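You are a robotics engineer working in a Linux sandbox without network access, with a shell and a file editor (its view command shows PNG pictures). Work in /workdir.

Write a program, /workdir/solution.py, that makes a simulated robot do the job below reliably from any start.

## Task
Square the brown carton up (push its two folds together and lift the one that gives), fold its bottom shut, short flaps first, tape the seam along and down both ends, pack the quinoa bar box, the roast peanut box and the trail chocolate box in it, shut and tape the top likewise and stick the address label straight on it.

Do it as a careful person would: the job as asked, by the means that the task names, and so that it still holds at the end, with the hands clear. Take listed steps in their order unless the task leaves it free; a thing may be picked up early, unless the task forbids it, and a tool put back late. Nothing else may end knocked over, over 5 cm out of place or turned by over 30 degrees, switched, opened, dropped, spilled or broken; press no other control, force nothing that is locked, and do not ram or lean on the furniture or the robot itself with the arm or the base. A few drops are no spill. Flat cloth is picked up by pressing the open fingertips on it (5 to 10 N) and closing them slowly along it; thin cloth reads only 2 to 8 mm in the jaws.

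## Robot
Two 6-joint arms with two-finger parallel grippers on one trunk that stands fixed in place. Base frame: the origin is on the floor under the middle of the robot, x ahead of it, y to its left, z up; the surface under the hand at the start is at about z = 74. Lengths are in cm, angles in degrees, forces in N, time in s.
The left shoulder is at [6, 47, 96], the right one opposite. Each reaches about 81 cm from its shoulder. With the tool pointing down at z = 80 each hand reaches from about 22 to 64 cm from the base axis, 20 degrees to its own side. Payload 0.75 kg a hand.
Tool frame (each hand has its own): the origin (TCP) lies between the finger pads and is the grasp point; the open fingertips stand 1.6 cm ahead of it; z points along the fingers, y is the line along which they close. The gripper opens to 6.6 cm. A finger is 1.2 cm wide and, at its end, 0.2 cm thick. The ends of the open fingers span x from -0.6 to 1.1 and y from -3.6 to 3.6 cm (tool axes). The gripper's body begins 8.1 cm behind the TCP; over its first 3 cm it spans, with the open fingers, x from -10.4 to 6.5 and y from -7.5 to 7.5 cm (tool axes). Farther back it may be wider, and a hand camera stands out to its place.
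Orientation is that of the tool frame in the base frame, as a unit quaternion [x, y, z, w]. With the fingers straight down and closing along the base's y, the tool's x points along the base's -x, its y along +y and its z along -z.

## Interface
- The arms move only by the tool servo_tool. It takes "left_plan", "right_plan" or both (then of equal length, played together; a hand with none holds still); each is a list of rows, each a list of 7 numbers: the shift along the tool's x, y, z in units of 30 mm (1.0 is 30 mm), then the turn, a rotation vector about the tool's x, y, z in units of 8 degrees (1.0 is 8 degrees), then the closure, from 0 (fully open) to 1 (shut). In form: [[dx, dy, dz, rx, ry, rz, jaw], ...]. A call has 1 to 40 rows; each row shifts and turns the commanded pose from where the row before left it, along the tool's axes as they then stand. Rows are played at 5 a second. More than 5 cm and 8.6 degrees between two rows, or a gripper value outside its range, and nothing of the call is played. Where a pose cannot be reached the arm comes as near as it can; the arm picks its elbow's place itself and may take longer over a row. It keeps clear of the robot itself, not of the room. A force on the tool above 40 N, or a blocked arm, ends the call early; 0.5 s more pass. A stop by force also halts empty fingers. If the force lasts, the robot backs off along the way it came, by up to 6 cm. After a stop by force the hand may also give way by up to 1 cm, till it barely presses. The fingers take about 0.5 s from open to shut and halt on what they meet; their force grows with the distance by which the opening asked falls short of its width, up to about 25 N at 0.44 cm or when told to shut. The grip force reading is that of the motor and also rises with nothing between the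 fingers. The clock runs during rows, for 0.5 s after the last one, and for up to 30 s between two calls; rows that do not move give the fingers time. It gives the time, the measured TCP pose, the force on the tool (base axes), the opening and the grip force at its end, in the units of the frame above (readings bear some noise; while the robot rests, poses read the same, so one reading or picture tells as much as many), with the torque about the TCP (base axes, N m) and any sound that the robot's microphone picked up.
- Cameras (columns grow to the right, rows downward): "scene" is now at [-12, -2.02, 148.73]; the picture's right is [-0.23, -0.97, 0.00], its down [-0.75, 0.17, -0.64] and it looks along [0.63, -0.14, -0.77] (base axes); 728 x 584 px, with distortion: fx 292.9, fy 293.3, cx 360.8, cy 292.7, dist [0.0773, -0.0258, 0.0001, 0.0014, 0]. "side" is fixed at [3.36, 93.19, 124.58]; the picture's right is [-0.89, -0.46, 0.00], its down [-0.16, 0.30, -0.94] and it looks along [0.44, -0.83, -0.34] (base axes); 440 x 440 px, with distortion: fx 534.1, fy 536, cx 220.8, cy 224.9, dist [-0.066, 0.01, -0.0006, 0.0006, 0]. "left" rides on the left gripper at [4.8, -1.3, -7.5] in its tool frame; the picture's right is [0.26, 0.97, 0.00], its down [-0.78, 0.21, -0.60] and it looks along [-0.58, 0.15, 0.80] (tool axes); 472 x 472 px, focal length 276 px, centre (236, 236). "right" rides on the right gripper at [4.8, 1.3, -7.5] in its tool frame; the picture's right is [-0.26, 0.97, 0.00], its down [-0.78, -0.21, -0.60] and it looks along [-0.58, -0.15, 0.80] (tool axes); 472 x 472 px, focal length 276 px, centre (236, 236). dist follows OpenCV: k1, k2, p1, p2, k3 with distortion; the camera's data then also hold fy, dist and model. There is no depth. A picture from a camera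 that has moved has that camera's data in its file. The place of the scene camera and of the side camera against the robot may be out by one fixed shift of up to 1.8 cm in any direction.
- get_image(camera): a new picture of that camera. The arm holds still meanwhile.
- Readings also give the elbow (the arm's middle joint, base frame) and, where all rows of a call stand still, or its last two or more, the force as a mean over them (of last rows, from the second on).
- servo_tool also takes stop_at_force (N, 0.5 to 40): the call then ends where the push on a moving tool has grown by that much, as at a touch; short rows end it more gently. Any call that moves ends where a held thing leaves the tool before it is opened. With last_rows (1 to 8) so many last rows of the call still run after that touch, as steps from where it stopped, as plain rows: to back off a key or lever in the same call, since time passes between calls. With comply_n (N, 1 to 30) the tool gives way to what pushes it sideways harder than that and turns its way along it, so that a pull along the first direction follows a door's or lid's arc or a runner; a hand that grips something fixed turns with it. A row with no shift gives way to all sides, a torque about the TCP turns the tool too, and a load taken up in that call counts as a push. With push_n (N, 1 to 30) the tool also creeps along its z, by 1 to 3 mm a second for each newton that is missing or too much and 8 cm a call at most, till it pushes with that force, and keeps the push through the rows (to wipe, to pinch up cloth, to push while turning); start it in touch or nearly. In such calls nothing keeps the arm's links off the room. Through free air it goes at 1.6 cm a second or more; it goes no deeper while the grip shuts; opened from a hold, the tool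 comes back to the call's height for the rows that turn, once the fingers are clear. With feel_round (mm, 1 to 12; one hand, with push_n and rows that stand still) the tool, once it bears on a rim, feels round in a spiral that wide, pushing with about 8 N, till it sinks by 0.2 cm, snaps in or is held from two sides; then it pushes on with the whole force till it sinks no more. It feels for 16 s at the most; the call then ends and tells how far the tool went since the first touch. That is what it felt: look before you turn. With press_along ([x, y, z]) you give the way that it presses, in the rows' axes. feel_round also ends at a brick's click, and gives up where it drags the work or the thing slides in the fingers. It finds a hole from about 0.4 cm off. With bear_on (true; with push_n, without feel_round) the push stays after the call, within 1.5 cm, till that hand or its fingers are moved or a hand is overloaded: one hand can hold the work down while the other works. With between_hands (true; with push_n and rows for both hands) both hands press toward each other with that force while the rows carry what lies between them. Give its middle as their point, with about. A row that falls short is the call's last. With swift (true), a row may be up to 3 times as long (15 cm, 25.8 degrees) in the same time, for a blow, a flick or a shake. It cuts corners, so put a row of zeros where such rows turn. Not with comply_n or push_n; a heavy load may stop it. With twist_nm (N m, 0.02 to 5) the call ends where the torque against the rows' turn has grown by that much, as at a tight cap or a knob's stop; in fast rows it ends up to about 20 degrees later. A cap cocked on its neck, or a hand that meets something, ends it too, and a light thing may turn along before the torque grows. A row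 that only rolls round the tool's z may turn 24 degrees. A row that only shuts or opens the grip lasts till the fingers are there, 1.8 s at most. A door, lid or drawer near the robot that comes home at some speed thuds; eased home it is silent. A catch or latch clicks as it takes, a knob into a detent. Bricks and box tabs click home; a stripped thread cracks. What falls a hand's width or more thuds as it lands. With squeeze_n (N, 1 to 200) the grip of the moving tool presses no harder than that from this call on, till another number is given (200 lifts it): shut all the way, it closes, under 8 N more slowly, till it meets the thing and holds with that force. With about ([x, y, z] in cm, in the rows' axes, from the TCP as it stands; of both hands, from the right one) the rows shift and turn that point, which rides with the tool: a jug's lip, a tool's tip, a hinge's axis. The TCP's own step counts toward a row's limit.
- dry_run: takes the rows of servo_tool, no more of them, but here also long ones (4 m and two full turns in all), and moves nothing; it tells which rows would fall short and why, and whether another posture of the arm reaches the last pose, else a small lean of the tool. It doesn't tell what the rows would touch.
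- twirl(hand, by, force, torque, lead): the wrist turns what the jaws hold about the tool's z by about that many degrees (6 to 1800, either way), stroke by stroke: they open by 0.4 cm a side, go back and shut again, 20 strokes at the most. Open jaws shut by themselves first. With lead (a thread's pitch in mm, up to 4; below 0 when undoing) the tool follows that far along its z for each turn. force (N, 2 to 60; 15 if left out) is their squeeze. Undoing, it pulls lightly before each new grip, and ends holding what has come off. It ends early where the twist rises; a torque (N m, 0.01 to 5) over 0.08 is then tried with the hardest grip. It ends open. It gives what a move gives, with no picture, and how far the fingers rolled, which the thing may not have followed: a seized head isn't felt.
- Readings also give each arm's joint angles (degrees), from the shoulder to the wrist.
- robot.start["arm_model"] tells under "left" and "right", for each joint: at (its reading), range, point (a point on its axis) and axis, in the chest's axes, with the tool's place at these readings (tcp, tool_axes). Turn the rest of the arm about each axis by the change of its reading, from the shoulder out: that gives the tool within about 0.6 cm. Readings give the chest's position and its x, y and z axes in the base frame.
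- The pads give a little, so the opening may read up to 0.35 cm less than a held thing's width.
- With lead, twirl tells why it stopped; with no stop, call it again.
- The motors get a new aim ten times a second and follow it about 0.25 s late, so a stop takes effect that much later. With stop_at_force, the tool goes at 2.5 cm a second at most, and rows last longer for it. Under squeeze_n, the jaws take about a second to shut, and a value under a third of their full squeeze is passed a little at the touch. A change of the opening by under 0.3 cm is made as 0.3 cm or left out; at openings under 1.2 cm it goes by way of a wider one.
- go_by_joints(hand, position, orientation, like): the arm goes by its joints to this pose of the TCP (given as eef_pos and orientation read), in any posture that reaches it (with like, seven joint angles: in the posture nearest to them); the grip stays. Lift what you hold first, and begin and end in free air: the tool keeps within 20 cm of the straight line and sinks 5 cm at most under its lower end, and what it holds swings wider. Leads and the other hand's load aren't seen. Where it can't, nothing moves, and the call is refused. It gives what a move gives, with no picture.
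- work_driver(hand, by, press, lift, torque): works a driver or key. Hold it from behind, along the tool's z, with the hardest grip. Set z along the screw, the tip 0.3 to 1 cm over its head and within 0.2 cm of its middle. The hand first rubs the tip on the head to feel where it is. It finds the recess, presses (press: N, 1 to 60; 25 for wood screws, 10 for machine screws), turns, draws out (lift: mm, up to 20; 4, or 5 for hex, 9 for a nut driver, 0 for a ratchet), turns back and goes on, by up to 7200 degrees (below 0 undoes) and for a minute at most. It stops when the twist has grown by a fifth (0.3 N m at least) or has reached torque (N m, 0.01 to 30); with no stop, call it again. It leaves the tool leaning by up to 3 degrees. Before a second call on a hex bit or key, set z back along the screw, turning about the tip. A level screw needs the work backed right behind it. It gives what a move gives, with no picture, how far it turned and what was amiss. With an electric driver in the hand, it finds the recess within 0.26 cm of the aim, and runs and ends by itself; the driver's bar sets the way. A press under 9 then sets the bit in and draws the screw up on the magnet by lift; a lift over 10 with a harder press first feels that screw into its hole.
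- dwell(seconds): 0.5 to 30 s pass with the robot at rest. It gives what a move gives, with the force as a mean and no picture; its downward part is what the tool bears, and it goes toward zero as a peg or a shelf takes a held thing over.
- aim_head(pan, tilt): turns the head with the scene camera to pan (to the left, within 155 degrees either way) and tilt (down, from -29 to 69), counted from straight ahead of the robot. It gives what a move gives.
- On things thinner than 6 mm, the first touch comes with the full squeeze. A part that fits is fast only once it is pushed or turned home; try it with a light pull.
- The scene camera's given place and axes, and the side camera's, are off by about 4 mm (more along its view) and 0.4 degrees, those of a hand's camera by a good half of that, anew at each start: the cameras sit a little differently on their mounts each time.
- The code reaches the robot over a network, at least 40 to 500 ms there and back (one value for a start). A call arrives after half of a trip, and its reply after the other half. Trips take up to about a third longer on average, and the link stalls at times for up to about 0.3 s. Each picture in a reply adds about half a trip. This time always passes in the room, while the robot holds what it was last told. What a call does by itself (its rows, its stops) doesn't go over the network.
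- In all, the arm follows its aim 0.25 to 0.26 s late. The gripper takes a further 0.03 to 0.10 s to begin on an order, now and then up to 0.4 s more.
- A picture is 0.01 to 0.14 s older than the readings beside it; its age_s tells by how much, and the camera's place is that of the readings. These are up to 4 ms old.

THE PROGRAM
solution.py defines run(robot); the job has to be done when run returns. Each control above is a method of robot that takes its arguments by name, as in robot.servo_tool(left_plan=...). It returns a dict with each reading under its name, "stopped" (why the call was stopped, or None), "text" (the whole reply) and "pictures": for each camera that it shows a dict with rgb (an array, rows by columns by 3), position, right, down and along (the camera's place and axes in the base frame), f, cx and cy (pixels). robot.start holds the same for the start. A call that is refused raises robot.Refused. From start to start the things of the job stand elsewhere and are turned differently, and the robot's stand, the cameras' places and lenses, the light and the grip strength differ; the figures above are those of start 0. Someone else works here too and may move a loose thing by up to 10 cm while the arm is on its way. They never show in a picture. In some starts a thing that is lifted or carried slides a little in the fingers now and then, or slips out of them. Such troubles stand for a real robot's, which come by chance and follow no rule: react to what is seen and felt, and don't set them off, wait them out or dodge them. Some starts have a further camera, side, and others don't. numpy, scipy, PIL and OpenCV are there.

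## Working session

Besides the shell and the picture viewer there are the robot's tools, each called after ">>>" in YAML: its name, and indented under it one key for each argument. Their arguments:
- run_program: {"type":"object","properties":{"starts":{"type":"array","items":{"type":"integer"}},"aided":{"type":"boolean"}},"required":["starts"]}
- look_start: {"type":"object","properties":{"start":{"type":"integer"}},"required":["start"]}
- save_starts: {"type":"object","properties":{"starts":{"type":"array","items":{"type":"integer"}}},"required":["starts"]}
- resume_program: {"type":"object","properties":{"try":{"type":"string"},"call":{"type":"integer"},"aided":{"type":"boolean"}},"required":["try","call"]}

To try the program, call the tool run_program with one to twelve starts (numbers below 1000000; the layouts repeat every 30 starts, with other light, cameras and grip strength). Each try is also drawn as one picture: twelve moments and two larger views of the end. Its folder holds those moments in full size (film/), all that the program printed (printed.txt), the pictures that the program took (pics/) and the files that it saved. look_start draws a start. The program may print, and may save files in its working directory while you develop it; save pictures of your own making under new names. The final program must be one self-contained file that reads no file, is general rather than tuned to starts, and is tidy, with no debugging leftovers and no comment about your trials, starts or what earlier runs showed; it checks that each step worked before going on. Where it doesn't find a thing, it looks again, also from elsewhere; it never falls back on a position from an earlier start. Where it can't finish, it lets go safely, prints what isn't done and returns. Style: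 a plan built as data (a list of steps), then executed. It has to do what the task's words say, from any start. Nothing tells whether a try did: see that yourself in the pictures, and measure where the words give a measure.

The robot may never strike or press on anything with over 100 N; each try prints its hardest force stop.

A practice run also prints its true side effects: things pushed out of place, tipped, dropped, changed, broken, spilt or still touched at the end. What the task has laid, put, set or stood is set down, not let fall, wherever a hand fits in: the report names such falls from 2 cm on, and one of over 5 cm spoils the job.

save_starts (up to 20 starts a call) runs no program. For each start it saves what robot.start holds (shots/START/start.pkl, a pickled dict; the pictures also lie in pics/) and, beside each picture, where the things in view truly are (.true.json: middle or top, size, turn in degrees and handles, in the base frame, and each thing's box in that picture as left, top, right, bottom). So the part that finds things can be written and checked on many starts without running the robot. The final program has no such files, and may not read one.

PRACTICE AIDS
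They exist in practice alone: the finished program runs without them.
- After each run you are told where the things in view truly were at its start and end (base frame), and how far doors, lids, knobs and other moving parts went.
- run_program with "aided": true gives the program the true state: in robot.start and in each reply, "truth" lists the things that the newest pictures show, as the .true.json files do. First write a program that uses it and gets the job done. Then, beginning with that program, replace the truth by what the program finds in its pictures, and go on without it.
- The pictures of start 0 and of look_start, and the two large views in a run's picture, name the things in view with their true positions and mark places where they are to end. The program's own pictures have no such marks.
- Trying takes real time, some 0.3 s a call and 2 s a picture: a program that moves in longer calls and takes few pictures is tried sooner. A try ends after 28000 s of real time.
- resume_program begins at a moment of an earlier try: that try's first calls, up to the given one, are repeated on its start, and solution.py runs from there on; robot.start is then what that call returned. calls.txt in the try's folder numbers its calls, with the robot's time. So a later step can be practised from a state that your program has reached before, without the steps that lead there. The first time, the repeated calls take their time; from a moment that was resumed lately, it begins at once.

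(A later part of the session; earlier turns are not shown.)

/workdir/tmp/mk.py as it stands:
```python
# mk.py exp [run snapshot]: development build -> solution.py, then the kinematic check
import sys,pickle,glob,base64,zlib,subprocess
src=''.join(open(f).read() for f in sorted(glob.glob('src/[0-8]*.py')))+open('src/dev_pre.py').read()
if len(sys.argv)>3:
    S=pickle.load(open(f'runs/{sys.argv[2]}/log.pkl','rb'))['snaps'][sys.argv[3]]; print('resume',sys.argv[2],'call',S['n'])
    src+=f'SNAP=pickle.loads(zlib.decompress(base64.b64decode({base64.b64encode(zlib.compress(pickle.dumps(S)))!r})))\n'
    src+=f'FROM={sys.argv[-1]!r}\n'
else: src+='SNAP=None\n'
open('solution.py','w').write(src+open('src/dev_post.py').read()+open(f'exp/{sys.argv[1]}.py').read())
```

```bash
cd /workdir && cat exp/diag.py exp/roll.py tmp/brief.sh tmp/fall.sh tmp/mc.sh tmp/sub.py; cat tmp/fake.py; cat tmp/lib.py; cat tmp/to.py tmp/to2.py; ls runs | tail -30
```

```text
PICS = 1
def dev(job):
    steps(job, int(FROM) if SNAP else 0)
PICS = 0
def dev(job):
    def show(*a):
        job.look(None, 'm'); F = job.robot.fresh; c = F.get('brown carton'); i = F.get('inside')
        say(c and (c['centre'], c['yaw'], c['tilt']), {k: v.get('centre') for k, v in F.items() if 'wall' in k}, ' '.join('%s%s=%.0f' % (k[0], k.split()[1][0], v['now']) for k, v in F.items() if 'now' in v and 'bottom' not in k), job.left.tip, job.right.tip, job.left.force.round(), job.right.force.round())
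    old = Body.move
    def move(s, paths, **k):
        n = max(map(len, paths.values()))
        if k.get('swing') == 4 and n > 6:
            for j in range(0, n, 2): old(s, {a: p[j:j + 2] for a, p in paths.items()}, **k); show()
        else:
            old(s, paths, **k)
            if k.get('step', 3) < 1: show()
    Body.move = move
    a, b = FROM.split('-'); steps(job, int(a), int(b))
# brief.sh RUN: notes without repeated carton sightings
awk '{k=$2=="carton"?"c":"o"; if (k=="c" && p=="c" && substr($1,2)-n<2) {n=substr($1,2); next} if ($2!="--") {p=k; n=substr($1,2)} print}' runs/$1/notes.txt | grep -v "carton.*90. 90. 90. 90" | sed -e 's/  */ /g' | cut -c1-${2:-150}
export OMP_NUM_THREADS=1; for s in ${@:-0 1 2 3 4 5 6 7 8 9 10 11}; do echo $s; done | xargs -P2 -I{} sh -c 'echo "{}: $(python3 tmp/fake.py {} 2>&1 | cut -c1-400 | tail -4)"'
export OMP_NUM_THREADS=1; seq $1 $2 | xargs -P2 -I{} sh -c 'echo "{}: $(SEED={} python3 tmp/fake.py 1 2>&1 | cut -c1-400 | grep -v "^end at call.*26 stick_label $" | tail -5)"' | grep -v ": $"
def sub(p,*pairs):
    s=open(p).read()
    for a,b in zip(pairs[::2],pairs[1::2]):
        assert s.count(a)==1,(p,a,s.count(a)); s=s.replace(a,b)
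    open(p,'w').write(s)
def cut(p,a,b,new):
    s=open(p).read(); i=s.index(a); j=s.index(b,i) if b else len(s); open(p,'w').write(s[:i]+new+s[j:])
# kinematic stand-in: fake.py [start]
import sys,pickle,numpy as np,os,io,contextlib,json,glob
from scipy.spatial.transform import Rotation as Rot
G={'FAKE':True}; src=''.join(open(f).read() for f in sorted(glob.glob('src/[0-8]*.py')))+open('src/dev_pre.py').read()+'SNAP=None\n'+open('src/dev_post.py').read()+open('exp/all.py').read(); D='/tmp/fk'+sys.argv[1]+os.environ.get('SEED',''); os.makedirs(D,exist_ok=True); os.chdir(D); exec(src,G)
class F:
    class Refused(Exception): pass
    def __init__(s,r):
        s.start=dict(r); s.r=dict(r); s.c={}; s.d={}
        for i,h in enumerate(('left','right')):
            q=np.delete(r[h+'_joint angles'],2); s.d[h]=G['SNAP']['arms'][i]['drift'] if G['SNAP'] else np.zeros(6); s.c[h]=G['SNAP']['arms'][i]['aim'] if G['SNAP'] else G['forward'](h,q-G['sag'](q))
    def servo_tool(s,**k):
        for h in('left','right'):
            for row in k.get(h+'_plan',[]):
                p,R=s.c[h]; row=np.array(row)
                if not k.get('swift') and(np.linalg.norm(row[:3])*3>5 or np.linalg.norm(row[3:6])*8>8.6): print('!! long row',row)
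                s.c[h]=p+R@row[:3]*3,R@Rot.from_rotvec(np.radians(row[3:6]*8)).as_matrix(); q=G['inverse'](h,*s.c[h]); q=q+G['sag'](q)
                old=np.delete(s.r[h+'_joint angles'],2); q=np.clip(old,q-G['FRICTION'],q+G['FRICTION'])
                if abs(q-old).max()>30: print('!! jump',h,old.round(),q.round())
                s.r[h+'_joint angles']=list(np.insert(q,2,0)); s.r[h+'_opening']=6.6*(1-row[6])
        s.r['stopped']=None
        if k.get('squeeze_n')==12: s.r['left_opening']=4.8
        if k.get('squeeze_n')==200: s.r['right_opening']=2.2
        s.r['heard']='rip, snap' if np.random.rand()<float(os.environ.get('RIP',1)) else ''
        return dict(s.r)
    def get_image(s,camera): return dict(pictures={camera:dict(rgb=np.zeros((8,8,3),np.uint8),f=1,cx=1,cy=1,position=[0,0,0],right=[1,0,0],down=[0,1,0],along=[0,0,1])})
    def dwell(s,**k): return dict(s.r)
    aim_head=dwell
if G['SNAP']: r=dict(G['SNAP']['reading'],text='')
else:
    s=sys.argv[1]; r=pickle.load(open(f'/workdir/shots/{s}/start.pkl','rb')); r['text']=''; r['truth']=[t for f in glob.glob(f'/workdir/shots/{s}/pics/*.true.json') for t in json.load(open(f))['things']]
if not G['SNAP'] and not any('gun' in t['name'] for t in r['truth']): r['truth'].append(dict(name='red tape gun',centre=[57,-66,76.9],yaw=0,size=[30.7,12.5,5.8],handles=[[48,-68,76.9]]))
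if not G['SNAP'] and not any('brown carton'==t['name'] for t in r['truth']): r['truth']+=[dict(name='brown carton',centre=[48,-26,74.2],yaw=-88,tilt=0)]
T={t['name']:t for t in r['truth']}; G['T']=T; G['OFF']=np.array(eval(os.environ.get('OFF','0,0,0')))
exec("""
def _blk(t): return Block(vec(*t['centre']), t['yaw'], vec(*t['size']))
CORNER = vec(32.5 if T['quinoa bar box']['centre'][0] > 38 else 27, 35.5 if T['roast peanut box']['centre'][1] > 7 else 25.5, TABLE)
import os; SEED = os.environ.get('SEED'); RNG = np.random.default_rng(int(SEED or 0)); U = lambda a, b=None: RNG.uniform(*((-a, a) if b is None else (a, b))) * bool(SEED)
if SEED:
    CORNER = vec(*[(27, 25.5), (32.5, 25.5), (32.5, 35.5)][int(SEED) % 3], TABLE) + vec(U(0.7), U(0.7), 0)
    for k, (x0, x1, y0, y1, a0, a1) in {'brown carton': (12, 22, -58, -51, -106, -70), 'quinoa bar box': (8, 11, -36, -31, -40, 30), 'roast peanut box': (8, 11, -25, -22, -25, 30),
            'trail chocolate box': (19, 22, -32, -27, -110, -65), 'address label': (28, 33.5, -32, -26, -128, -70), 'red tape gun': (17, 31, -97, -86, -15, 18)}.items():
        T[k] = dict(T[k], centre=at_height(CORNER + vec(U(x0, x1), U(y0, y1), 0), T[k]['centre'][2]), yaw=U(a0, a1))
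def jitter(g, d, a, w=0): return g._replace(middle=g.middle + d * U(0, 1) ** 0.5 * heading(U(180)), axes=turn(Z, U(a)) @ g.axes, wall=89 + U(w) if w else g.wall)
W = {k: _blk(T[k]) for k in BOXES}; c = T['brown carton']; a = heading(c['yaw']); W['c'] = Carton(c['centre'] + 7.5 * a, np.column_stack([a, Z, np.cross(a, Z)]), 2); N = [0]
solve_errors = lambda v: (np.zeros((3, 12)), 999, 999); find_corner = lambda v: CORNER; within = lambda *a: np.ones((8, 8), bool)
fit_box = lambda v, n, r: W[n]; W['g'] = _blk(T['red tape gun']); fit_gun = lambda *a: W['g']; hook(Job, 'withdraw', lambda *a: 'lay_gun_ready' in [f.name for f in traceback.extract_stack()] and W.update(g=JOB.home)); cover = lambda *a: 99; paler = lambda *a: True
fit_label = lambda *a: None if JOB.left.gap == 0 else Block(vec(*T['address label']['centre']), T['address label']['yaw'] + 90, LABEL)
fit_held_gun = lambda v, m, A: (m, A, 9); taped = lambda v, s, a: np.ones(len(s), bool)
def fit_carton(v, gs, *a):
    who = [f.name for f in traceback.extract_stack()]; g = W['c']
    if 'draw_flat' in who:
        N[0] += 1
        if N[0] > 1: a = heading(-90 + U(5.5)); g = Carton(JOB.flat_spot() + vec(U(1.6), U(1.6), 0) + 18.5 * a, np.column_stack([a, Z, np.cross(a, Z)]), 2)
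    elif 'square_up' in who: w = 25 if g.wall < 9 else 89 + U(5); g = jitter(g._replace(wall=w, middle=g.middle + g.axes[:, 0] * (7.5 * (cos(w) - cos(g.wall)) - 1.8)), 0.7, 1.5)
    elif not gs[-1].lying: g = gs[-1]
    if 'fold_long' in who and 'check_flaps' in who: g = g._replace(middle=g.middle + OFF)
    if 'check_turned' in who: g = jitter(gs[-1], 1.5, 5, 4)
    if 'swing' in who and JOB.hoped: g = jitter(g, 1.4, 3, 4)
    if 'check_flaps' in who: g = jitter(g, 2.5, 4) if 'fold_short' in who else jitter(g, 1.2, 3)
    W['c'] = g = g.resting(g.middle); return g, .5
hook(Job, 'slide_box', lambda r, s, n, goal: W.__setitem__(n, W[n]._replace(middle=goal)))
hook(Job, 'slide_box', None, lambda s, n, goal: ('pack' in s.robot.step or 'V' in os.environ) and print('SLIDE', n, s.things[n][:2], goal, s.things['carton'], s.things['feeder'][:2]))
def moved(r, s, pose): n = min(BOXES, key=lambda n: np.linalg.norm(W[n].middle - LAST[0].p)); W[n] = Block(at_height(pose.p, W[n].middle[2]), -90, W[n].size)
LAST = [0]; hook(Job, 'take_box', lambda r, *a: LAST.__setitem__(0, r)); hook(Job, 'set_down', moved)
Arm.lag = property(lambda s: np.zeros(3)); Arm.stiffen = lambda *a: 0; WARN = {}
def row(a, pose):
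    pts = hand_points(pose); J = JOB
    for k, b in [('table', TABLETOP), ('platform', TRUNK)] + [(k, J.things[k]) for k in ('feeder',) if k in J.things] + [('board', Block(CORNER + vec(52, -62, 15), 0, vec(20, 46, 30)))]:
        d = b.distance(pts).min()
        if d < (-0.1 if k == 'table' else 1.0) and d < WARN.get((J.robot.step, a.side, k), 9): WARN[J.robot.step, a.side, k] = round(float(d), 1)
hook(Arm, 'row', None, row)
import os; MARG = {}
if 'PACK' in os.environ: SPOTS['packing'] = eval(os.environ['PACK'])
def marg(a, pose):
    k = JOB.robot.step.split()[0] + a.side[0]
    MARG[k] = min(MARG.get(k, 99), round(margin(a.side, *pose[:2])))
hook(Arm, 'row', None, marg); FIRST = []; hook(Trouble, '__init__', lambda *a: FIRST.append((JOB.carton.middle, round(JOB.carton.seam[1]), JOB.home[:2], JOB.things.get('trail chocolate box', '  ')[:2])))
""",G)
o=io.StringIO()
with contextlib.redirect_stdout(o): G['run'](F(r))
print(o.getvalue()[:600].strip(),G['WARN'] or '')
if 'TROUBLE' in o.getvalue(): L=list(open('notes.txt')); k=next(k for k,l in enumerate(L) if 'TROUBLE' in l); print(G['CORNER'],G['FIRST'][0], L[k].split('[(')[1][:260])
if 'MARG' in os.environ: print(' '.join(f'{k}:{v}' for k,v in G['MARG'].items() if v<4))
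import pickle,glob,sys,os,numpy as np,cv2
np.set_printoptions(precision=1,suppress=True,linewidth=200)
exec(''.join(open(f).read() for f in sorted(glob.glob('/workdir/src/[0-8]*.py'))))
def load(run): return pickle.load(open(f'/workdir/runs/{run}/log.pkl','rb'))
def view(run,v):
    w=View.__new__(View); w.rgb=cv2.imread(f'/workdir/runs/{run}/'+v['name'])[:,:,::-1].copy(); w.arm=None
    w.matrix,w.dist,w.origin,w.axes=v['matrix'],v['dist'],v['origin'],v['axes']; w.meta=v; return w
def named(run,name): return view(run,next(v for v in load(run)['views'] if v['name'].startswith(name)))
import json
STARTS=sorted(int(s) for s in os.listdir('/workdir/shots'))
def shot(s,cam='scene'):
    r=pickle.load(open(f'/workdir/shots/{s}/start.pkl','rb')); T={t['name']:t for f in glob.glob(f'/workdir/shots/{s}/pics/*.true.json') for t in json.load(open(f))['things']}
    return View(r['pictures'][cam]),T
def blk(t): return Block(vec(*t['centre']),t['yaw'],vec(*t['size']))
def sheet(ims,cols,out='/workdir/tmp/t.png'):
    ims=list(ims); ims+=[0*ims[0]]*(-len(ims)%cols); cv2.imwrite(out,np.vstack([np.hstack(ims[k:k+cols]) for k in range(0,len(ims),cols)])[:,:,::-1])
def crop(w,p,hw,hh,s,pts=(),text=''):
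    c=w.project(p).round(); M=np.array([[s,0,-(c[0]-hw)*s],[0,s,-(c[1]-hh)*s]],float); im=cv2.warpAffine(w.rgb,M,(int(2*hw*s),int(2*hh*s)),flags=cv2.INTER_CUBIC)
    for q in (w.project(pts) if len(pts) else ()): cv2.circle(im,tuple((M@np.r_[q,1]).round().astype(int).tolist()),1,(0,255,255),-1)
    cv2.putText(im,str(text),(2,12),0,0.45,(0,0,0),3); cv2.putText(im,str(text),(2,12),0,0.45,(255,255,0),1); return im
exec(open('/workdir/tmp/lib.py').read())
def unplain(d):
    f = lambda v: globals()[v[0]](*map(f, v[1:])) if isinstance(v, tuple) and v and isinstance(v[0], str) and v[0][0].isupper() else {k: f(x) for k, x in v.items()} if isinstance(v, dict) else [f(x) for x in v] if isinstance(v, list) else v
    return {k: f(v) for k, v in d.items()}
class A:
    def __init__(s,side): s.side=side
for run in sys.argv[1:]:
    L=load(run); S=L['snaps']; a,b=S['14']['n'],S['15']['n']
    print('=====',run)
    for e in L['log']:
        if a<e['n']<=b and (e['r'].get('stopped') or np.linalg.norm(e['goal']['left'][3])>1): print(e['n'],*[(np.delete(e['r'][s+'_joint angles'],2).round(),np.array(e['r'][s+'_force']).round()) for s in ('left','right')],(e['r'].get('stopped') or '')[:200],e['r'].get('heard') or '')
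    job=Job.__new__(Job); job.__dict__.update(unplain(S['14']['job'])); carton=job.carton
    near = -np.sign(carton.axes[1, 1]); upright = turn(Z, -8) @ np.diag([-near, -near, 1.0])
    st=carton.way_to(job.spot("rolling"), turn(heading(82), 90) @ upright); spot=near * 6 * X + 0.8 * Z
    side=Y*np.sign(st[0].axes[1,1])
    for s,face in (('left',side),('right',-side)):
        g=job.bearing(A(s),st,face,spot)
        print(s,g.axes[:,2].round(2)); print(np.array([np.r_[inverse(s,*p.holds(g)[:2])] for p in st]).round().T)
exec(open('/workdir/tmp/lib.py').read())
def unplain(d):
    f = lambda v: globals()[v[0]](*map(f, v[1:])) if isinstance(v, tuple) and v and isinstance(v[0], str) and v[0][0].isupper() else {k: f(x) for k, x in v.items()} if isinstance(v, dict) else [f(x) for x in v] if isinstance(v, list) else v
    return {k: f(v) for k, v in d.items()}
np.set_printoptions(precision=1)
for run in sorted(os.listdir('/workdir/runs')):
    if run<'070': continue
    try: L=load(run); V=L['views']
    except Exception: continue
    arms=L['snaps']['end']['arms']
    vs=[v for v in V if 'turn_over' in v['step']]
    if not vs: continue
    a,b=int(vs[0]['name'][:3]),int(vs[-1]['name'][:3])
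    prev=None
    for e in L['log']:
        if a<e['n']<=b and (np.linalg.norm(e['goal']['left'][3])>1 or e['r'].get('stopped')):
            first=prev!=e['n']-1; prev=e['n']
            if e['r'].get('stopped'): print('     STOP'); continue
            nxt=[v for v in V if int(v['name'][:3])>e['n']]
            C=Carton(*nxt[0 if first else 1]['world']['carton'][1:]) if len(nxt)>1 else None
            if C is None: continue
            o='%s %d'%(run if first else ' '*len(run),e['n'])
            for side,A in zip(('left','right'),arms):
                p,ax=forward(side,np.delete(e['r'][side+'_joint angles'],2)+A['zero'])
                o+=' | tip%s z%s x%s F%s'%((p+ax[:,2]*TIP-C.middle)@C.axes,ax[:,2]@C.axes,ax[:,0]@C.axes,(np.array(e['r'][side+'_force'])@C.axes).round()) if first else ' | tip%s F%s'%((p+ax[:,2]*TIP-C.middle)@C.axes,(np.array(e['r'][side+'_force'])@C.axes).round())
            print(o[:16]+re.sub(r' +',' ',o[16:]))
065_start0
066_start0
067_start0
069_start0
070_start0
071_start0
072_start0
073_start3
074_start3
075_start3
076_start1
077_start1
078_start1
079_start5
080_start6
081_start6
082_start12
083_start13
084_start13
085_start13
086_start13
087_start13
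088_start14
088_start15
089_start16
089_start17
089_start18
089_start19
089_start20
089_start21
```

```bash
cd /workdir && cat src/40_see.py
```

```text
# ---------------------------------------------------------------- fitting models to pictures

def sample(image, pixels):
    if not pixels.size:
        return np.zeros(pixels.shape[:-1] + image.shape[2:])
    flat = pixels.reshape(-1, pixels.shape[-2], 2).astype(np.float32)
    return cv2.remap(image, flat, None, cv2.INTER_LINEAR).reshape(pixels.shape[:-1] + image.shape[2:])


def blur(image, sigma):
    return cv2.GaussianBlur(image.astype(np.float32), (0, 0), sigma)


def ramp(value, width):
    return np.clip(value / width + 0.5, 0, 1)


def climb(score, x, steps, halvings=3):
    """The nearest summit of a score, sought one coordinate at a time."""
    best = score(x)
    for scale in 0.5 ** np.arange(halvings + 1):
        for _ in range(8):
            before = best
            for step in np.diag(steps)[np.flatnonzero(steps)] * scale:
                for trial in (x + step, x - step):
                    if (value := score(trial)) > best:
                        best, x = value, trial
                        break
            if best == before:
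                break
    return best, x


def edge_field(rgb):
    """Each pixel's edge, as two harmonics of its direction; dense texture counts for little."""
    light = np.log(blur(rgb, 0.6) + 12)
    light = np.dstack([light.mean(2), 2 * (light[..., 0] - light[..., 1]), light[..., 1] - light[..., 2]])
    slope = cv2.Scharr(light, -1, 1, 0) + 1j * cv2.Scharr(light, -1, 0, 1)
    tensor = ((slope / 32) ** 2).sum(2) + 1e-12
    strength, direction = np.sqrt(abs(tensor)), tensor / abs(tensor)
    strength = strength / (blur(strength, 1.5) + 0.02)
    return np.dstack([part(strength * direction ** k) for k in (1, 2) for part in (np.real, np.imag)])


def visible_edges(view, panels):
    """Points on the edges of parallelograms that the view can see, and the harmonics of each point's edge.

    A panel that is seen edge-on counts for less, since its edges fall together.
    """
    sides = np.roll(panels, -1, 1) - panels
    shares = (np.arange(8) + 0.5)[:, None] / 8
    points = (panels[:, :, None] + sides[:, :, None] * shares).reshape(-1, 3)
    steps = np.repeat(sides.reshape(-1, 3), len(shares), 0) / len(shares)
    to_local = np.linalg.inv(np.stack([sides[:, 0], sides[:, 1], unit(np.cross(sides[:, 0], sides[:, 1]))], 1))
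    ends, eye = (points - panels[:, :1]) @ to_local, (view.origin - panels[:, :1]) @ to_local
    hits = ends + (eye - ends) * (ends[..., 2:] / (ends[..., 2:] - eye[..., 2:]))
    hidden = ((ends[..., 2] * np.sign(eye[..., 2]) < -0.45) & (abs(hits[..., :2] - 0.5) < 0.5).all(2)).any(0)
    seen = ~hidden & view.holds(points)
    facing = abs(eye[:, 0, 2]) / np.linalg.norm(view.origin - panels[:, 0], axis=1)
    points, steps = points[seen], (steps * np.repeat(np.interp(facing, [0, 0.2], [0.3, 1]), 4 * len(shares))[:, None])[seen]
    across = (view.project(points + steps / 2) - view.project(points - steps / 2)) @ [1j, -1]
    direction = (across / abs(across)) ** 2
    return points, np.stack([part(abs(across) * direction ** k) / 2 for k in (1, 2) for part in (np.real, np.imag)], 1)


def edge_score(view, field, panels, doubt):
    points, harmonics = visible_edges(view, panels)
    return (sample(field, view.project(points)) * harmonics).sum() - doubt * 2 * np.hypot(*harmonics.T[:2]).sum()


def fit_carton(view, guesses, radius, turns, front):
    """The carton that best explains the view's edges, and the share of its edges seen.

    It is sought round some guesses, on a table whose front edge is given.
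    """
    field = edge_field(view.rgb)
    coarse, fine = 2.5 * (blur(field, 2) - blur(field, 7)), 1.4 * (blur(field, 0.8) - blur(field, 5))
    shifts = np.array([(x, y, 0) for x, y in product(np.arange(-radius, radius + 1), repeat=2) if np.hypot(x, y) <= radius])
    leads = []
    for guess, angle in product(guesses, turns):
        guess = guess._replace(axes=turn(Z, angle) @ guess.axes).resting(guess.middle)
        points, harmonics = visible_edges(view, guess.panels())
        scores = (sample(coarse, view.project(points + shifts[:, None])) * harmonics).sum((1, 2))
        scores[abs(guess.middle[0] + shifts[:, 0] - front - 15) > 15] = 0
        leads.append((scores.max() - 0.3 * np.hypot(*harmonics.T[:2]).sum(), guess.resting(guess.middle + shifts[scores.argmax()])))

    def refine(lead):
        def carton(x):
            return Carton(None, turn(Z, x[2]) @ lead.axes, x[3], x[4:]).resting(x)

        def score(x, scale=fine):
            surprise = abs(x[3] - lead.wall) * (not lead.lying) + np.minimum(abs(x[4:] - lead.flaps), 60).sum() / 8
            return edge_score(view, scale, carton(x).panels(), 0.2) - surprise - 1e3 * (x[3] < 1)

        loose = lead.upper & (lead.flaps < 90)
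        steps = np.r_[0.4, 0.4, 2, 2, 0 * loose]
        x = climb(partial(score, scale=coarse), np.r_[lead.middle[:2], 0, lead.wall, lead.flaps], steps, 0)[1]
        for _ in range(2):
            x = climb(score, x, steps / 2, 1)[1]
            x = max((x + angle * np.r_[lead.axes[:2, 0] * pivot * sin(1), 0, 1, np.zeros(8)]
                     for pivot in (-WIDE / 2, WIDE / 2) for angle in range(-14, 15)), key=score)
            for k in 4 + np.flatnonzero(loose):
                x = max((np.r_[x[:k], angle, x[k + 1:]] for angle in (x[k], *range(-72, 91, 3))), key=score)
        best, x = climb(score, x, np.r_[steps[:4] / 2, 2 * loose], 2)
        return best, carton(x)

    best, found = max((refine(lead) for _, lead in sorted(leads, key=lambda lead: -lead[0])[:max(3, radius // 4)]), key=lambda fit: fit[0])
    return found, 0.2 / (1 - best / edge_score(view, fine, found.panels(), 0))


def colours(rgb):
    """Hue, saturation and brightness."""
    return cv2.split(cv2.cvtColor(blur(rgb, 0.5) / 255, cv2.COLOR_RGB2HSV))


def tinted(rgb, tint):
    """How surely each pixel has a tint, given as hue, spread of the hue and least saturation."""
    hue, saturation, brightness = colours(rgb)
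    return ramp(tint[1] - abs(wrap(hue - tint[0])), 5) * ramp(saturation - tint[2], 0.1) * ramp(saturation * brightness - 0.11, 0.04)


def patches(view, mask, height, count=4):
    """Where the largest patches of a mask lie, if they are at a given height."""
    _, _, stats, centres = cv2.connectedComponentsWithStats(mask.astype(np.uint8))
    largest = [k for k in 1 + np.argsort(-stats[1:, 4])[:count] if stats[k, 4] > 25]
    return [view.on_plane(centres[k], height)[0] for k in largest]


def within(view, block):
    """Mask of the pixels that look into a block."""
    mask = np.zeros(view.rgb.shape[:2], np.uint8)
    return cv2.fillConvexPoly(mask, cv2.convexHull(view.project(block.corners()).astype(np.int32)), 1) > 0


def cover(view, sums, points):
    """The integral of an image over the outline of a convex body, in square cm; sums is the image summed along its rows."""
    a = cv2.convexHull(view.project(points).astype(np.float32))[:, 0]
    b, top, height = np.roll(a, -1, 0), a[:, 1].min(), np.ptp(a[:, 1])
    rows = top + height * (np.arange(40) + 0.5) / 40
    shares = (rows[:, None] - a[:, 1]) / (b[:, 1] - a[:, 1] + 1e-9)
    columns, crossed = (a[:, 0] + shares * (b - a)[:, 0] - 0.5).clip(0, sums.shape[1] - 1), abs(shares - 0.5) <= 0.5
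    left, right = np.where(crossed, columns, np.inf).min(1), np.where(crossed, columns, 0).max(1)
    pixel = (points.mean(0) - view.origin) @ view.axes[:, 2] / view.matrix[0, 0]
    return (sample(sums, np.c_[right, rows]) - sample(sums, np.c_[left, rows])).mean() * height * pixel ** 2


def best_fit(score, guesses, step=0.8):
    """The best block that can be had by sliding and turning one of the guesses, with its score."""
    def refine(guess):
        def moved(x):
            return guess._replace(middle=guess.middle + guess.axes @ at_height(x, 0), yaw=guess.yaw + x[2])

        best, x = climb(lambda x: score(moved(x)), np.zeros(3), step * vec(1, 1, 8), 4)
        return best, moved(x)

    return max(map(refine, sorted(guesses, key=score)[-8:]), key=lambda fit: fit[0], default=(0.0, None))


def find_corner(view):
    """The table's near left corner, where its pale top ends."""
    xs, ys = np.arange(20, 62, 0.25), np.arange(-10, 50, 0.25)
    pale = sample(blur(view.rgb[..., 2], 0.8), view.project(np.stack(np.meshgrid(xs, ys, TABLE, indexing="ij"), -1)[:, :, 0]))
    front = np.median(np.gradient(pale, axis=0)[:90, :110], 1).argmax()
    return vec(xs[front], ys[100 + np.median(np.gradient(pale, axis=1)[front + 4:, 100:], 0).argmin()], TABLE)


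def edge_length(view, spot):
    """Gives a function that tells how many cm of some panels' edges are seen, for things about as far away as a spot."""
    pixel, field = np.linalg.norm(spot - view.origin) / view.matrix[0, 0], edge_field(view.rgb)
    sigma = max(0.2 / pixel, 1)
    field = blur(field, sigma) - blur(field, 6 * sigma)
    return lambda panels: pixel * edge_score(view, field, panels, 0.1 / sigma)


def fit_box(view, name, region):
    """A small box, found by its colour within a region of the picture; None if it is not there."""
    size, tint = BOXES[name]
    colour, (_, saturation, brightness) = tinted(view.rgb, tint) * region, colours(view.rgb)
    glare = ramp(0.2 - saturation, 0.08) * ramp(brightness - 0.6, 0.1) * region
    spots = patches(view, colour > 0.5, TABLE + 2)
    if not spots:
        return None
    sums, edges = np.cumsum(np.maximum(2 * colour, 1.3 * glare) - 1, 1), edge_length(view, spots[0])
    guesses = [Block(at_height(spot + ahead * unit(spot - view.origin), TABLE + size[way][2] / 2), yaw, size[way])
               for spot, ahead, way, yaw in product(spots, (0, 3), ([0, 1, 2], [0, 2, 1], [1, 2, 0]), range(0, 180, 20))]
    best, box = best_fit(lambda box: cover(view, sums, box.corners()) + 2 * edges(box.panels()) - 5 * (box.size[2] > size[2]), guesses)
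    return box if best > 25 and cover(view, np.cumsum(colour, 1), box.corners()) > 4 else None


def fit_label(view, region):
    """The white label on its dark feeder, or None."""
    _, saturation, brightness = colours(view.rgb)
    white, dark = ramp(0.2 - saturation, 0.06) * ramp(brightness - 0.65, 0.1), ramp(0.55 - brightness, 0.1)
    spots = patches(view, (blur(white, 2) > 0.5) & region, TABLE + FEEDER[2], 6)
    if not spots:
        return None
    whites, darks, edges = np.cumsum(white - 0.5, 1), np.cumsum(dark, 1), edge_length(view, spots[0])

    def score(label):
        corners = label.corners()
        border = cover(view, darks, feeder_of(label).corners()) - cover(view, darks, corners)
        return cover(view, whites, corners) + border / 8 + 2 * edges(corners[None, 4:])

    best, label = best_fit(score, [Block(spot - back * heading(yaw), yaw, LABEL) for spot, back, yaw in product(spots, (0, 2), range(-60, 61, 10))])
    return label if best > 42 else None


def fit_gun(view, region, side=1):
    """The tape gun lying on the table with its red hub up (side 1) or with its dark plate up (side -1), or None."""
    red, (_, saturation, brightness) = tinted(view.rgb, RED) * region, colours(view.rgb)
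    reds, darks = np.cumsum([red - 0.5, ramp(0.42 - saturation, 0.1) * ramp(0.2 - abs(brightness - 0.35), 0.06) * region - 0.5], 2)
    parts = ((HANDLE, reds), (HUB, reds) if side > 0 else (PLATE, darks))
    guesses = [Block(at_height(spot - turn(Z, yaw) @ (part.mean(0) * vec(1, side, 0)), TABLE + GUN[2] / 2), yaw, GUN)
               for spot, part, yaw in product(patches(view, red > 0.5, TABLE + GUN[2]), (HUB, HANDLE), range(-180, 180, 8))]

    def scores(gun):
        return [cover(view, sums, gun.middle + part * vec(1, side, side) @ gun.axes.T) for part, sums in parts]

    best, gun = best_fit(lambda gun: sum(scores(gun)), guesses, 0.4)
    return gun if best > (24 if side > 0 else 15) and min(scores(gun)) > 0 else None


def fit_held_gun(view, middle, axes):
    """Where the gun truly is in the hand, near where it is thought to be: its middle, its axes and how well it was seen."""
    _, saturation, brightness = colours(view.rgb)
    known = np.maximum(ramp(brightness - 0.55, 0.1), ramp(saturation - 0.4, 0.1) * ramp(brightness - 0.15, 0.05)).astype(np.float32)
    red = tinted(view.rgb, RED)

    def contrast(image, sigma):
        return np.cumsum(known * (image - blur(image * known, sigma) / (blur(known, sigma) + 1e-3)), 1)

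    def placed(x):
        turned = axes @ turn(np.r_[0, x[3:]])
        return middle + axes @ (GUN_GRIP + x[:3]) - turned @ GUN_GRIP, turned

    def score(x):
        place, turned = placed(x)
        return sum(cover(view, sums, place + part @ turned.T) for part, sums in parts) - ((x / vec(1.5, 0.6, 0.6, 12, 4)) ** 2).sum()

    x = np.zeros(5)
    for sigma, step in ((9, 1.0), (3, 0.25)):
        vivid, reds = contrast(2 * saturation.clip(0.3), sigma), contrast(red, sigma)
        parts = (ROLL, vivid), (BAND, 2 * vivid), (HUB, reds)
        x = max((x + vec(0, 0, 0, pivot * step, 0) for pivot in range(-9, 19, 3)), key=score)
        best, x = climb(score, x, step * vec(0.6, 0.6, 0.6, 2, 2), 3)
    return *placed(x), best


def taped(view, spots, across):
    """Whether tape lies at each of some spots on the seam's line: it differs in colour from the card on both sides."""
    saturation = colours(view.rgb)[1]
    card_left, left, right, card_right = sample(saturation, view.project(spots + vec(-4, -1.3, 1.3, 4)[:, None, None] * across))
    return (abs(left + right - card_left - card_right) > 0.15) & view.holds(spots)


def paler(view, patch, other):
    """Whether one flat patch has much less colour than another."""
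    grid, saturation = np.array([(x, y, 0) for x, y in product(np.linspace(-0.3, 0.3, 12), repeat=2)]), colours(view.rgb)[1]
    here, there = (sample(saturation, view.project(p.middle + grid * p.size @ p.axes.T)) for p in (patch, other))
    return np.median(here) < 0.6 * np.median(there)
```

```bash
cd /workdir && cp -r src src_089 && python3 tmp/mk.py roll 089_start18 14 14-14 && python3 tmp/to2.py | tail -42 | cut -c1-230
```

```text
resume 089_start18 call 289
087_start13 467 | tip[ 6.3 -8. 0.3] z[-0.4 0.9 -0.2] x[0.8 0.4 0.5] F[ -4. -10. -2.] | tip[5.9 8. 0.9] z[ 0.3 -0.9 -0.2] x[ 0.8 0.4 -0.5] F[-0. 11. -0.]
            468 | tip[ 5.7 -10.5 5.3] F[ 6. -6. 2.] | tip[-3.3 2.6 5.3] F[-2. 8. 2.]
087_start13 474 | tip[-0.1 -8.3 -3.7] z[-0.3 0.8 0.5] x[ 0.4 0.6 -0.7] F[ -0. -12. -3.] | tip[-0.1 8. -3.8] z[-0.2 -1. 0.1] x[ 0.8 -0.2 -0.5] F[ 2. 9. -1.]
            475 | tip[ 1.3 -8.2 -4.6] F[ -3. -11. -9.] | tip[ 0.2 7.9 -4. ] F[-3. 14. -5.]
088_start14 282 | tip[ 6. -8.8 0.2] z[-0.5 0.8 -0.3] x[0.7 0.6 0.4] F[ -2. -11. -3.] | tip[5.9 7.9 0.6] z[ 0.4 -0.9 -0.2] x[ 0.8 0.4 -0.5] F[-0. 13. -0.]
            283 | tip[ 5.9 -8.6 -0.5] F[ 2. -10. 0.] | tip[6.1 8.1 0.3] F[ 2. 11. -3.]
088_start14 289 | tip[ 0.3 -8.2 -3.3] z[-0.2 1. 0. ] x[-1. -0.2 -0. ] F[ 1. -12. -4.] | tip[-0.1 8.1 -3.9] z[-0.2 -1. 0.1] x[ 0.8 -0.2 -0.5] F[-1. 12. -3.]
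            290 | tip[-0.4 -7.8 -3.7] F[ -3. -10. -2.] | tip[ 0.2 8.5 -4.1] F[-1. 12. -3.]
088_start15 285 | tip[ 6.1 -8. 0.3] z[-0.4 0.9 -0.2] x[0.8 0.4 0.5] F[-6. -9. -3.] | tip[5.9 8.1 1. ] z[ 0.2 -0.9 -0.3] x[ 0.5 0.4 -0.8] F[ 0. 9. -3.]
            286 | tip[ 6.2 -8.4 0.5] F[ 0. -8. 0.] | tip[7.3 7.7 1.2] F[ 7. 10. -4.]
088_start15 291 | tip[ 0.2 -8.3 -3.6] z[-0.3 0.8 0.5] x[ 0.4 0.6 -0.7] F[ 1. -10. -2.] | tip[-0.1 8.1 -3.5] z[-0.2 -1. 0.1] x[ 0.9 -0.2 -0.5] F[-1. 10. -2.]
            292 | tip[ 1.1 -8.3 -4.3] F[-0. -9. -5.] | tip[ 0. 7.9 -4. ] F[-3. 14. -3.]
089_start16 302 | tip[ 5.8 -8.7 0.6] z[-0.5 0.8 -0.3] x[0.7 0.6 0.4] F[ -5. -10. -3.] | tip[5.9 8.1 0.7] z[ 0.3 -0.9 -0.2] x[ 0.8 0.4 -0.5] F[ 0. 12. -0.]
            303 | tip[ 6.6 -9. -0.6] F[ 1. -11. -1.] | tip[6.4 7.8 0.7] F[ 1. 11. -3.]
089_start16 309 | tip[ 0. -8.7 -3.3] z[-0. 0.8 0.6] x[-0. 0.6 -0.8] F[ 2. -12. -3.] | tip[-0. 8.2 -3.3] z[-0.2 -1. 0.1] x[ 0.8 -0.2 -0.5] F[-0. 12. -0.]
            310 | tip[ 1.3 -8.5 -4.3] F[ -3. -11. -6.] | tip[ 0.3 8.2 -4. ] F[-3. 15. -3.]
089_start17 334 | tip[ 6. -8.1 0.6] z[-0.2 0.9 -0.4] x[0.5 0.4 0.8] F[-4. -9. -2.] | tip[5.9 8. 1. ] z[ 0.3 -0.8 -0.5] x[ 0.4 0.6 -0.7] F[ 0. 11. -2.]
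     STOP
089_start17 344 | tip[ 6.1 -7.8 0.9] z[ 0. 1. -0.2] x[-0. -0.2 -1. ] F[ 5. -9. 1.] | tip[5.8 7.9 1. ] z[ 0.2 -1. 0. ] x[ 1. 0.2 -0. ] F[ 1. 10. -1.]
            345 | tip[ 6.5 -6.9 3.7] F[ 2. -11. -2.] | tip[6.5 8.5 0.8] F[ 2. 10. -4.]
089_start17 351 | tip[-0. -8.1 -3.5] z[-0.4 0.9 0.2] x[ 0.8 0.4 -0.5] F[ -1. -10. -1.] | tip[-0.2 8. -3.5] z[-0.2 -1. 0.1] x[ 0.8 -0.2 -0.5] F[ 1. 10. -1.]
            352 | tip[-0.3 -7.9 -4.2] F[ -2. -11. -4.] | tip[-0.2 8.2 -3.6] F[-2. 11. -2.]
089_start18 293 | tip[ 5.6 -8.3 0.7] z[-0.2 0.9 -0.4] x[-0.5 -0.4 -0.8] F[ -4. -10. -2.] | tip[6. 8. 0.8] z[ 0.3 -0.8 -0.5] x[ 0.4 0.6 -0.7] F[-0. 10. -3.]
     STOP
089_start18 303 | tip[ 5.3 -8.7 0.7] z[-0.2 1. 0.1] x[ 0.8 0.2 -0.5] F[ 3. -12. 2.] | tip[5.8 7.9 0.8] z[ 0.2 -0.9 -0.4] x[ 0.5 0.4 -0.8] F[ 3. 12. 0.]
            304 | tip[ 6.3 -8.2 1.6] F[ 3. -13. -5.] | tip[6.6 8.5 1.3] F[ 8. 11. -3.]
089_start18 309 | tip[ 0.2 -8.9 -2.9] z[-0.5 0.8 0.3] x[ 0.7 0.6 -0.4] F[ 1. -14. -2.] | tip[-0.1 8.3 -3.3] z[-0.2 -1. 0.1] x[ 0.8 -0.2 -0.5] F[-2. 14. -2.]
            310 | tip[ 0.4 -8.8 -3.8] F[ -4. -14. -1.] | tip[ 0.7 8.3 -3.8] F[-2. 14. -4.]
089_start19 308 | tip[ 6. -8.1 0.3] z[-0.2 0.9 -0.4] x[-0.5 -0.4 -0.8] F[ -6. -11. -2.] | tip[5.7 8. 0.9] z[ 0.3 -0.8 -0.5] x[ 0.4 0.6 -0.7] F[-1. 10. -3.]
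     STOP
089_start19 318 | tip[ 5.8 -8.2 0.7] z[-0. 1. -0.2] x[ 0. -0.2 -1. ] F[ 6. -12. 1.] | tip[5.8 7.7 0.8] z[ 0.2 -0.9 -0.4] x[ 0.5 0.4 -0.8] F[ 0. 13. 0.]
            319 | tip[ 6.3 -7.3 4. ] F[ 4. -12. -4.] | tip[6.6 8.6 2.5] F[ 4. 11. -5.]
089_start19 325 | tip[ 0.2 -8.2 -3.4] z[0. 1. 0.2] x[ 0. 0.2 -1. ] F[ 0. -12. -1.] | tip[-0.1 8.1 -3.6] z[-0.2 -1. 0.1] x[ 0.8 -0.2 -0.5] F[ 1. 12. -2.]
     STOP
089_start20 303 | tip[ 6.2 -8.2 0. ] z[-0.4 0.9 -0. ] x[0.9 0.4 0. ] F[ -6. -10. -3.] | tip[6. 8. 0.8] z[ 0.4 -0.9 -0.2] x[ 0.8 0.4 -0.5] F[ 0. 12. -1.]
            304 | tip[ 6. -8.3 0.1] F[ 1. -9. 0.] | tip[6.4 7.8 0.9] F[ 2. 10. -3.]
089_start20 309 | tip[-0.1 -8.5 -3.6] z[-0.3 0.8 0.5] x[ 0.4 0.6 -0.7] F[ 1. -12. -3.] | tip[-0. 8. -3.6] z[-0.2 -1. 0.1] x[ 0.9 -0.2 -0.5] F[-1. 12. -2.]
            310 | tip[ 1.2 -8.4 -4.2] F[ -3. -11. -5.] | tip[ 0.4 8. -4.1] F[-4. 15. -4.]
089_start21 294 | tip[ 6.3 -8.2 0.3] z[-0.4 0.9 -0.2] x[0.8 0.4 0.5] F[-4. -9. -2.] | tip[5.6 7.9 0.9] z[ 0.3 -0.9 -0.2] x[ 0.8 0.4 -0.5] F[-0. 11. -1.]
            295 | tip[ 6.1 -8.4 -0.3] F[ 2. -9. 1.] | tip[6.2 7.8 0.7] F[ 2. 9. -3.]
089_start21 300 | tip[-0. -8.5 -3.7] z[-0.3 0.8 0.5] x[ 0.4 0.6 -0.7] F[ 0. -11. -2.] | tip[ 0.1 8. -3.7] z[-0.2 -1. 0.1] x[ 0.9 -0.2 -0.5] F[ 1. 12. -2.]
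            301 | tip[ 1. -8.4 -4.1] F[ -4. -11. -5.] | tip[ 0.3 7.9 -3.9] F[-4. 13. -2.]
```

>>> resume_program:
  try: "089_start18"
  call: 289
  aided: true

```text
start 18: the program ran to its end; ended at 894 s after 55 calls; force stops 1, the hardest at 52 N; side effects: none; picture: runs/090_start18/film.png
truly, at the start (base frame, cm): brown carton middle [46.2, -19.2, 74.2], turned -94.0 degrees; quinoa bar box middle [34.8, -1.3, 75.9], turned -4.0 degrees; brown carton inside top [41.7, -18.8, 81.8], turned -94.0 degrees; roast peanut box middle [38.5, 5.7, 76.0], turned 1.0 degrees; trail chocolate box middle [49.2, 2.1, 75.5], turned -84.0 degrees; address label middle [57.3, 0.7, 81.5], turned -93.0 degrees; brown carton back bottom flap middle [36.3, -33.5, 75.1], turned to 0.0 degrees (shut 90.0, open 0.0); brown carton back wall middle [45.1, -34.1, 75.1], turned to 178.0 degrees (shut 90.0, open 0.0); brown carton right bottom flap middle [36.4, -37.0, 74.4], turned to -0.0 degrees (shut 90.0, open 0.0); brown carton front bottom flap middle [37.3, -18.5, 74.2], turned to 0.0 degrees (shut 90.0, open 0.0); brown carton left bottom flap middle [37.9, -15.1, 74.8], turned to 0.0 degrees (shut 90.0, open 0.0); brown carton left wall middle [46.4, -15.7, 74.8], turned to 2.0 degrees (shut 90.0, open 0.0); brown carton back top flap middle [54.0, -34.7, 75.1], turned to 0.0 degrees (shut 90.0, open 0.0); brown carton front top flap middle [55.0, -19.8, 74.2], turned to 0.0 degrees (shut 90.0, open 0.0); brown carton left top flap middle [54.9, -16.3, 74.8], turned to 0.0 degrees (shut 90.0, open 0.0); label feeder middle [59.9, 0.5, 77.7], turned -93.0 degrees
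truly, at the end (base frame, cm): brown carton middle [36.7, 5.7, 79.2], turned -13.0 degrees; quinoa bar box middle [42.2, 25.3, 75.9], turned -91.0 degrees; brown carton inside top [34.9, -1.8, 74.8], turned -13.0 degrees; roast peanut box middle [32.7, 25.6, 76.0], turned -91.0 degrees; trail chocolate box middle [51.9, 24.2, 75.5], turned -91.0 degrees; address label middle [57.3, 0.7, 81.5], turned -93.0 degrees; red tape gun middle [48.5, -58.9, 76.9], turned 21.0 degrees; brown carton front top flap middle [36.6, 5.6, 88.1], turned to 1.3 degrees (shut 90.0, open 0.0)
truly, parts that move: brown carton back bottom flap turns from 90 (shut) to 0 (open) degrees: 0 at the start, -17.6 to 90.3 on the way, 90.2 at the end; brown carton back wall turns from 90 (shut) to 0 (open) degrees: 178 at the start, 45 to 178 on the way, 90.4 at the end; brown carton right bottom flap turns from 90 (shut) to 0 (open) degrees: -0 at the start, -0 to 141.7 on the way, 89.9 at the end; brown carton front bottom flap turns from 90 (shut) to 0 (open) degrees: 0 at the start, -17.6 to 90.3 on the way, 90.2 at the end; brown carton left bottom flap turns from 90 (shut) to 0 (open) degrees: 0 at the start, 0 to 136.5 on the way, 89.9 at the end; brown carton left wall turns from 90 (shut) to 0 (open) degrees: 2 at the start, 2 to 135 on the way, 89.6 at the end; brown carton back top flap turns from 90 (shut) to 0 (open) degrees: 0 at the start, -14.1 to 3.1 on the way, -5.7 at the end; brown carton front top flap turns from 90 (shut) to 0 (open) degrees: 0 at the start, -1.3 to 2 on the way, 1.3 at the end
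#301 14 turn_over TROUBLE the move was stopped: stopped in row 6 (right hand): the force on the tool passed its limit at 52 N (the readings are from after the stop); the comman
end at call 344 14 turn_over
```

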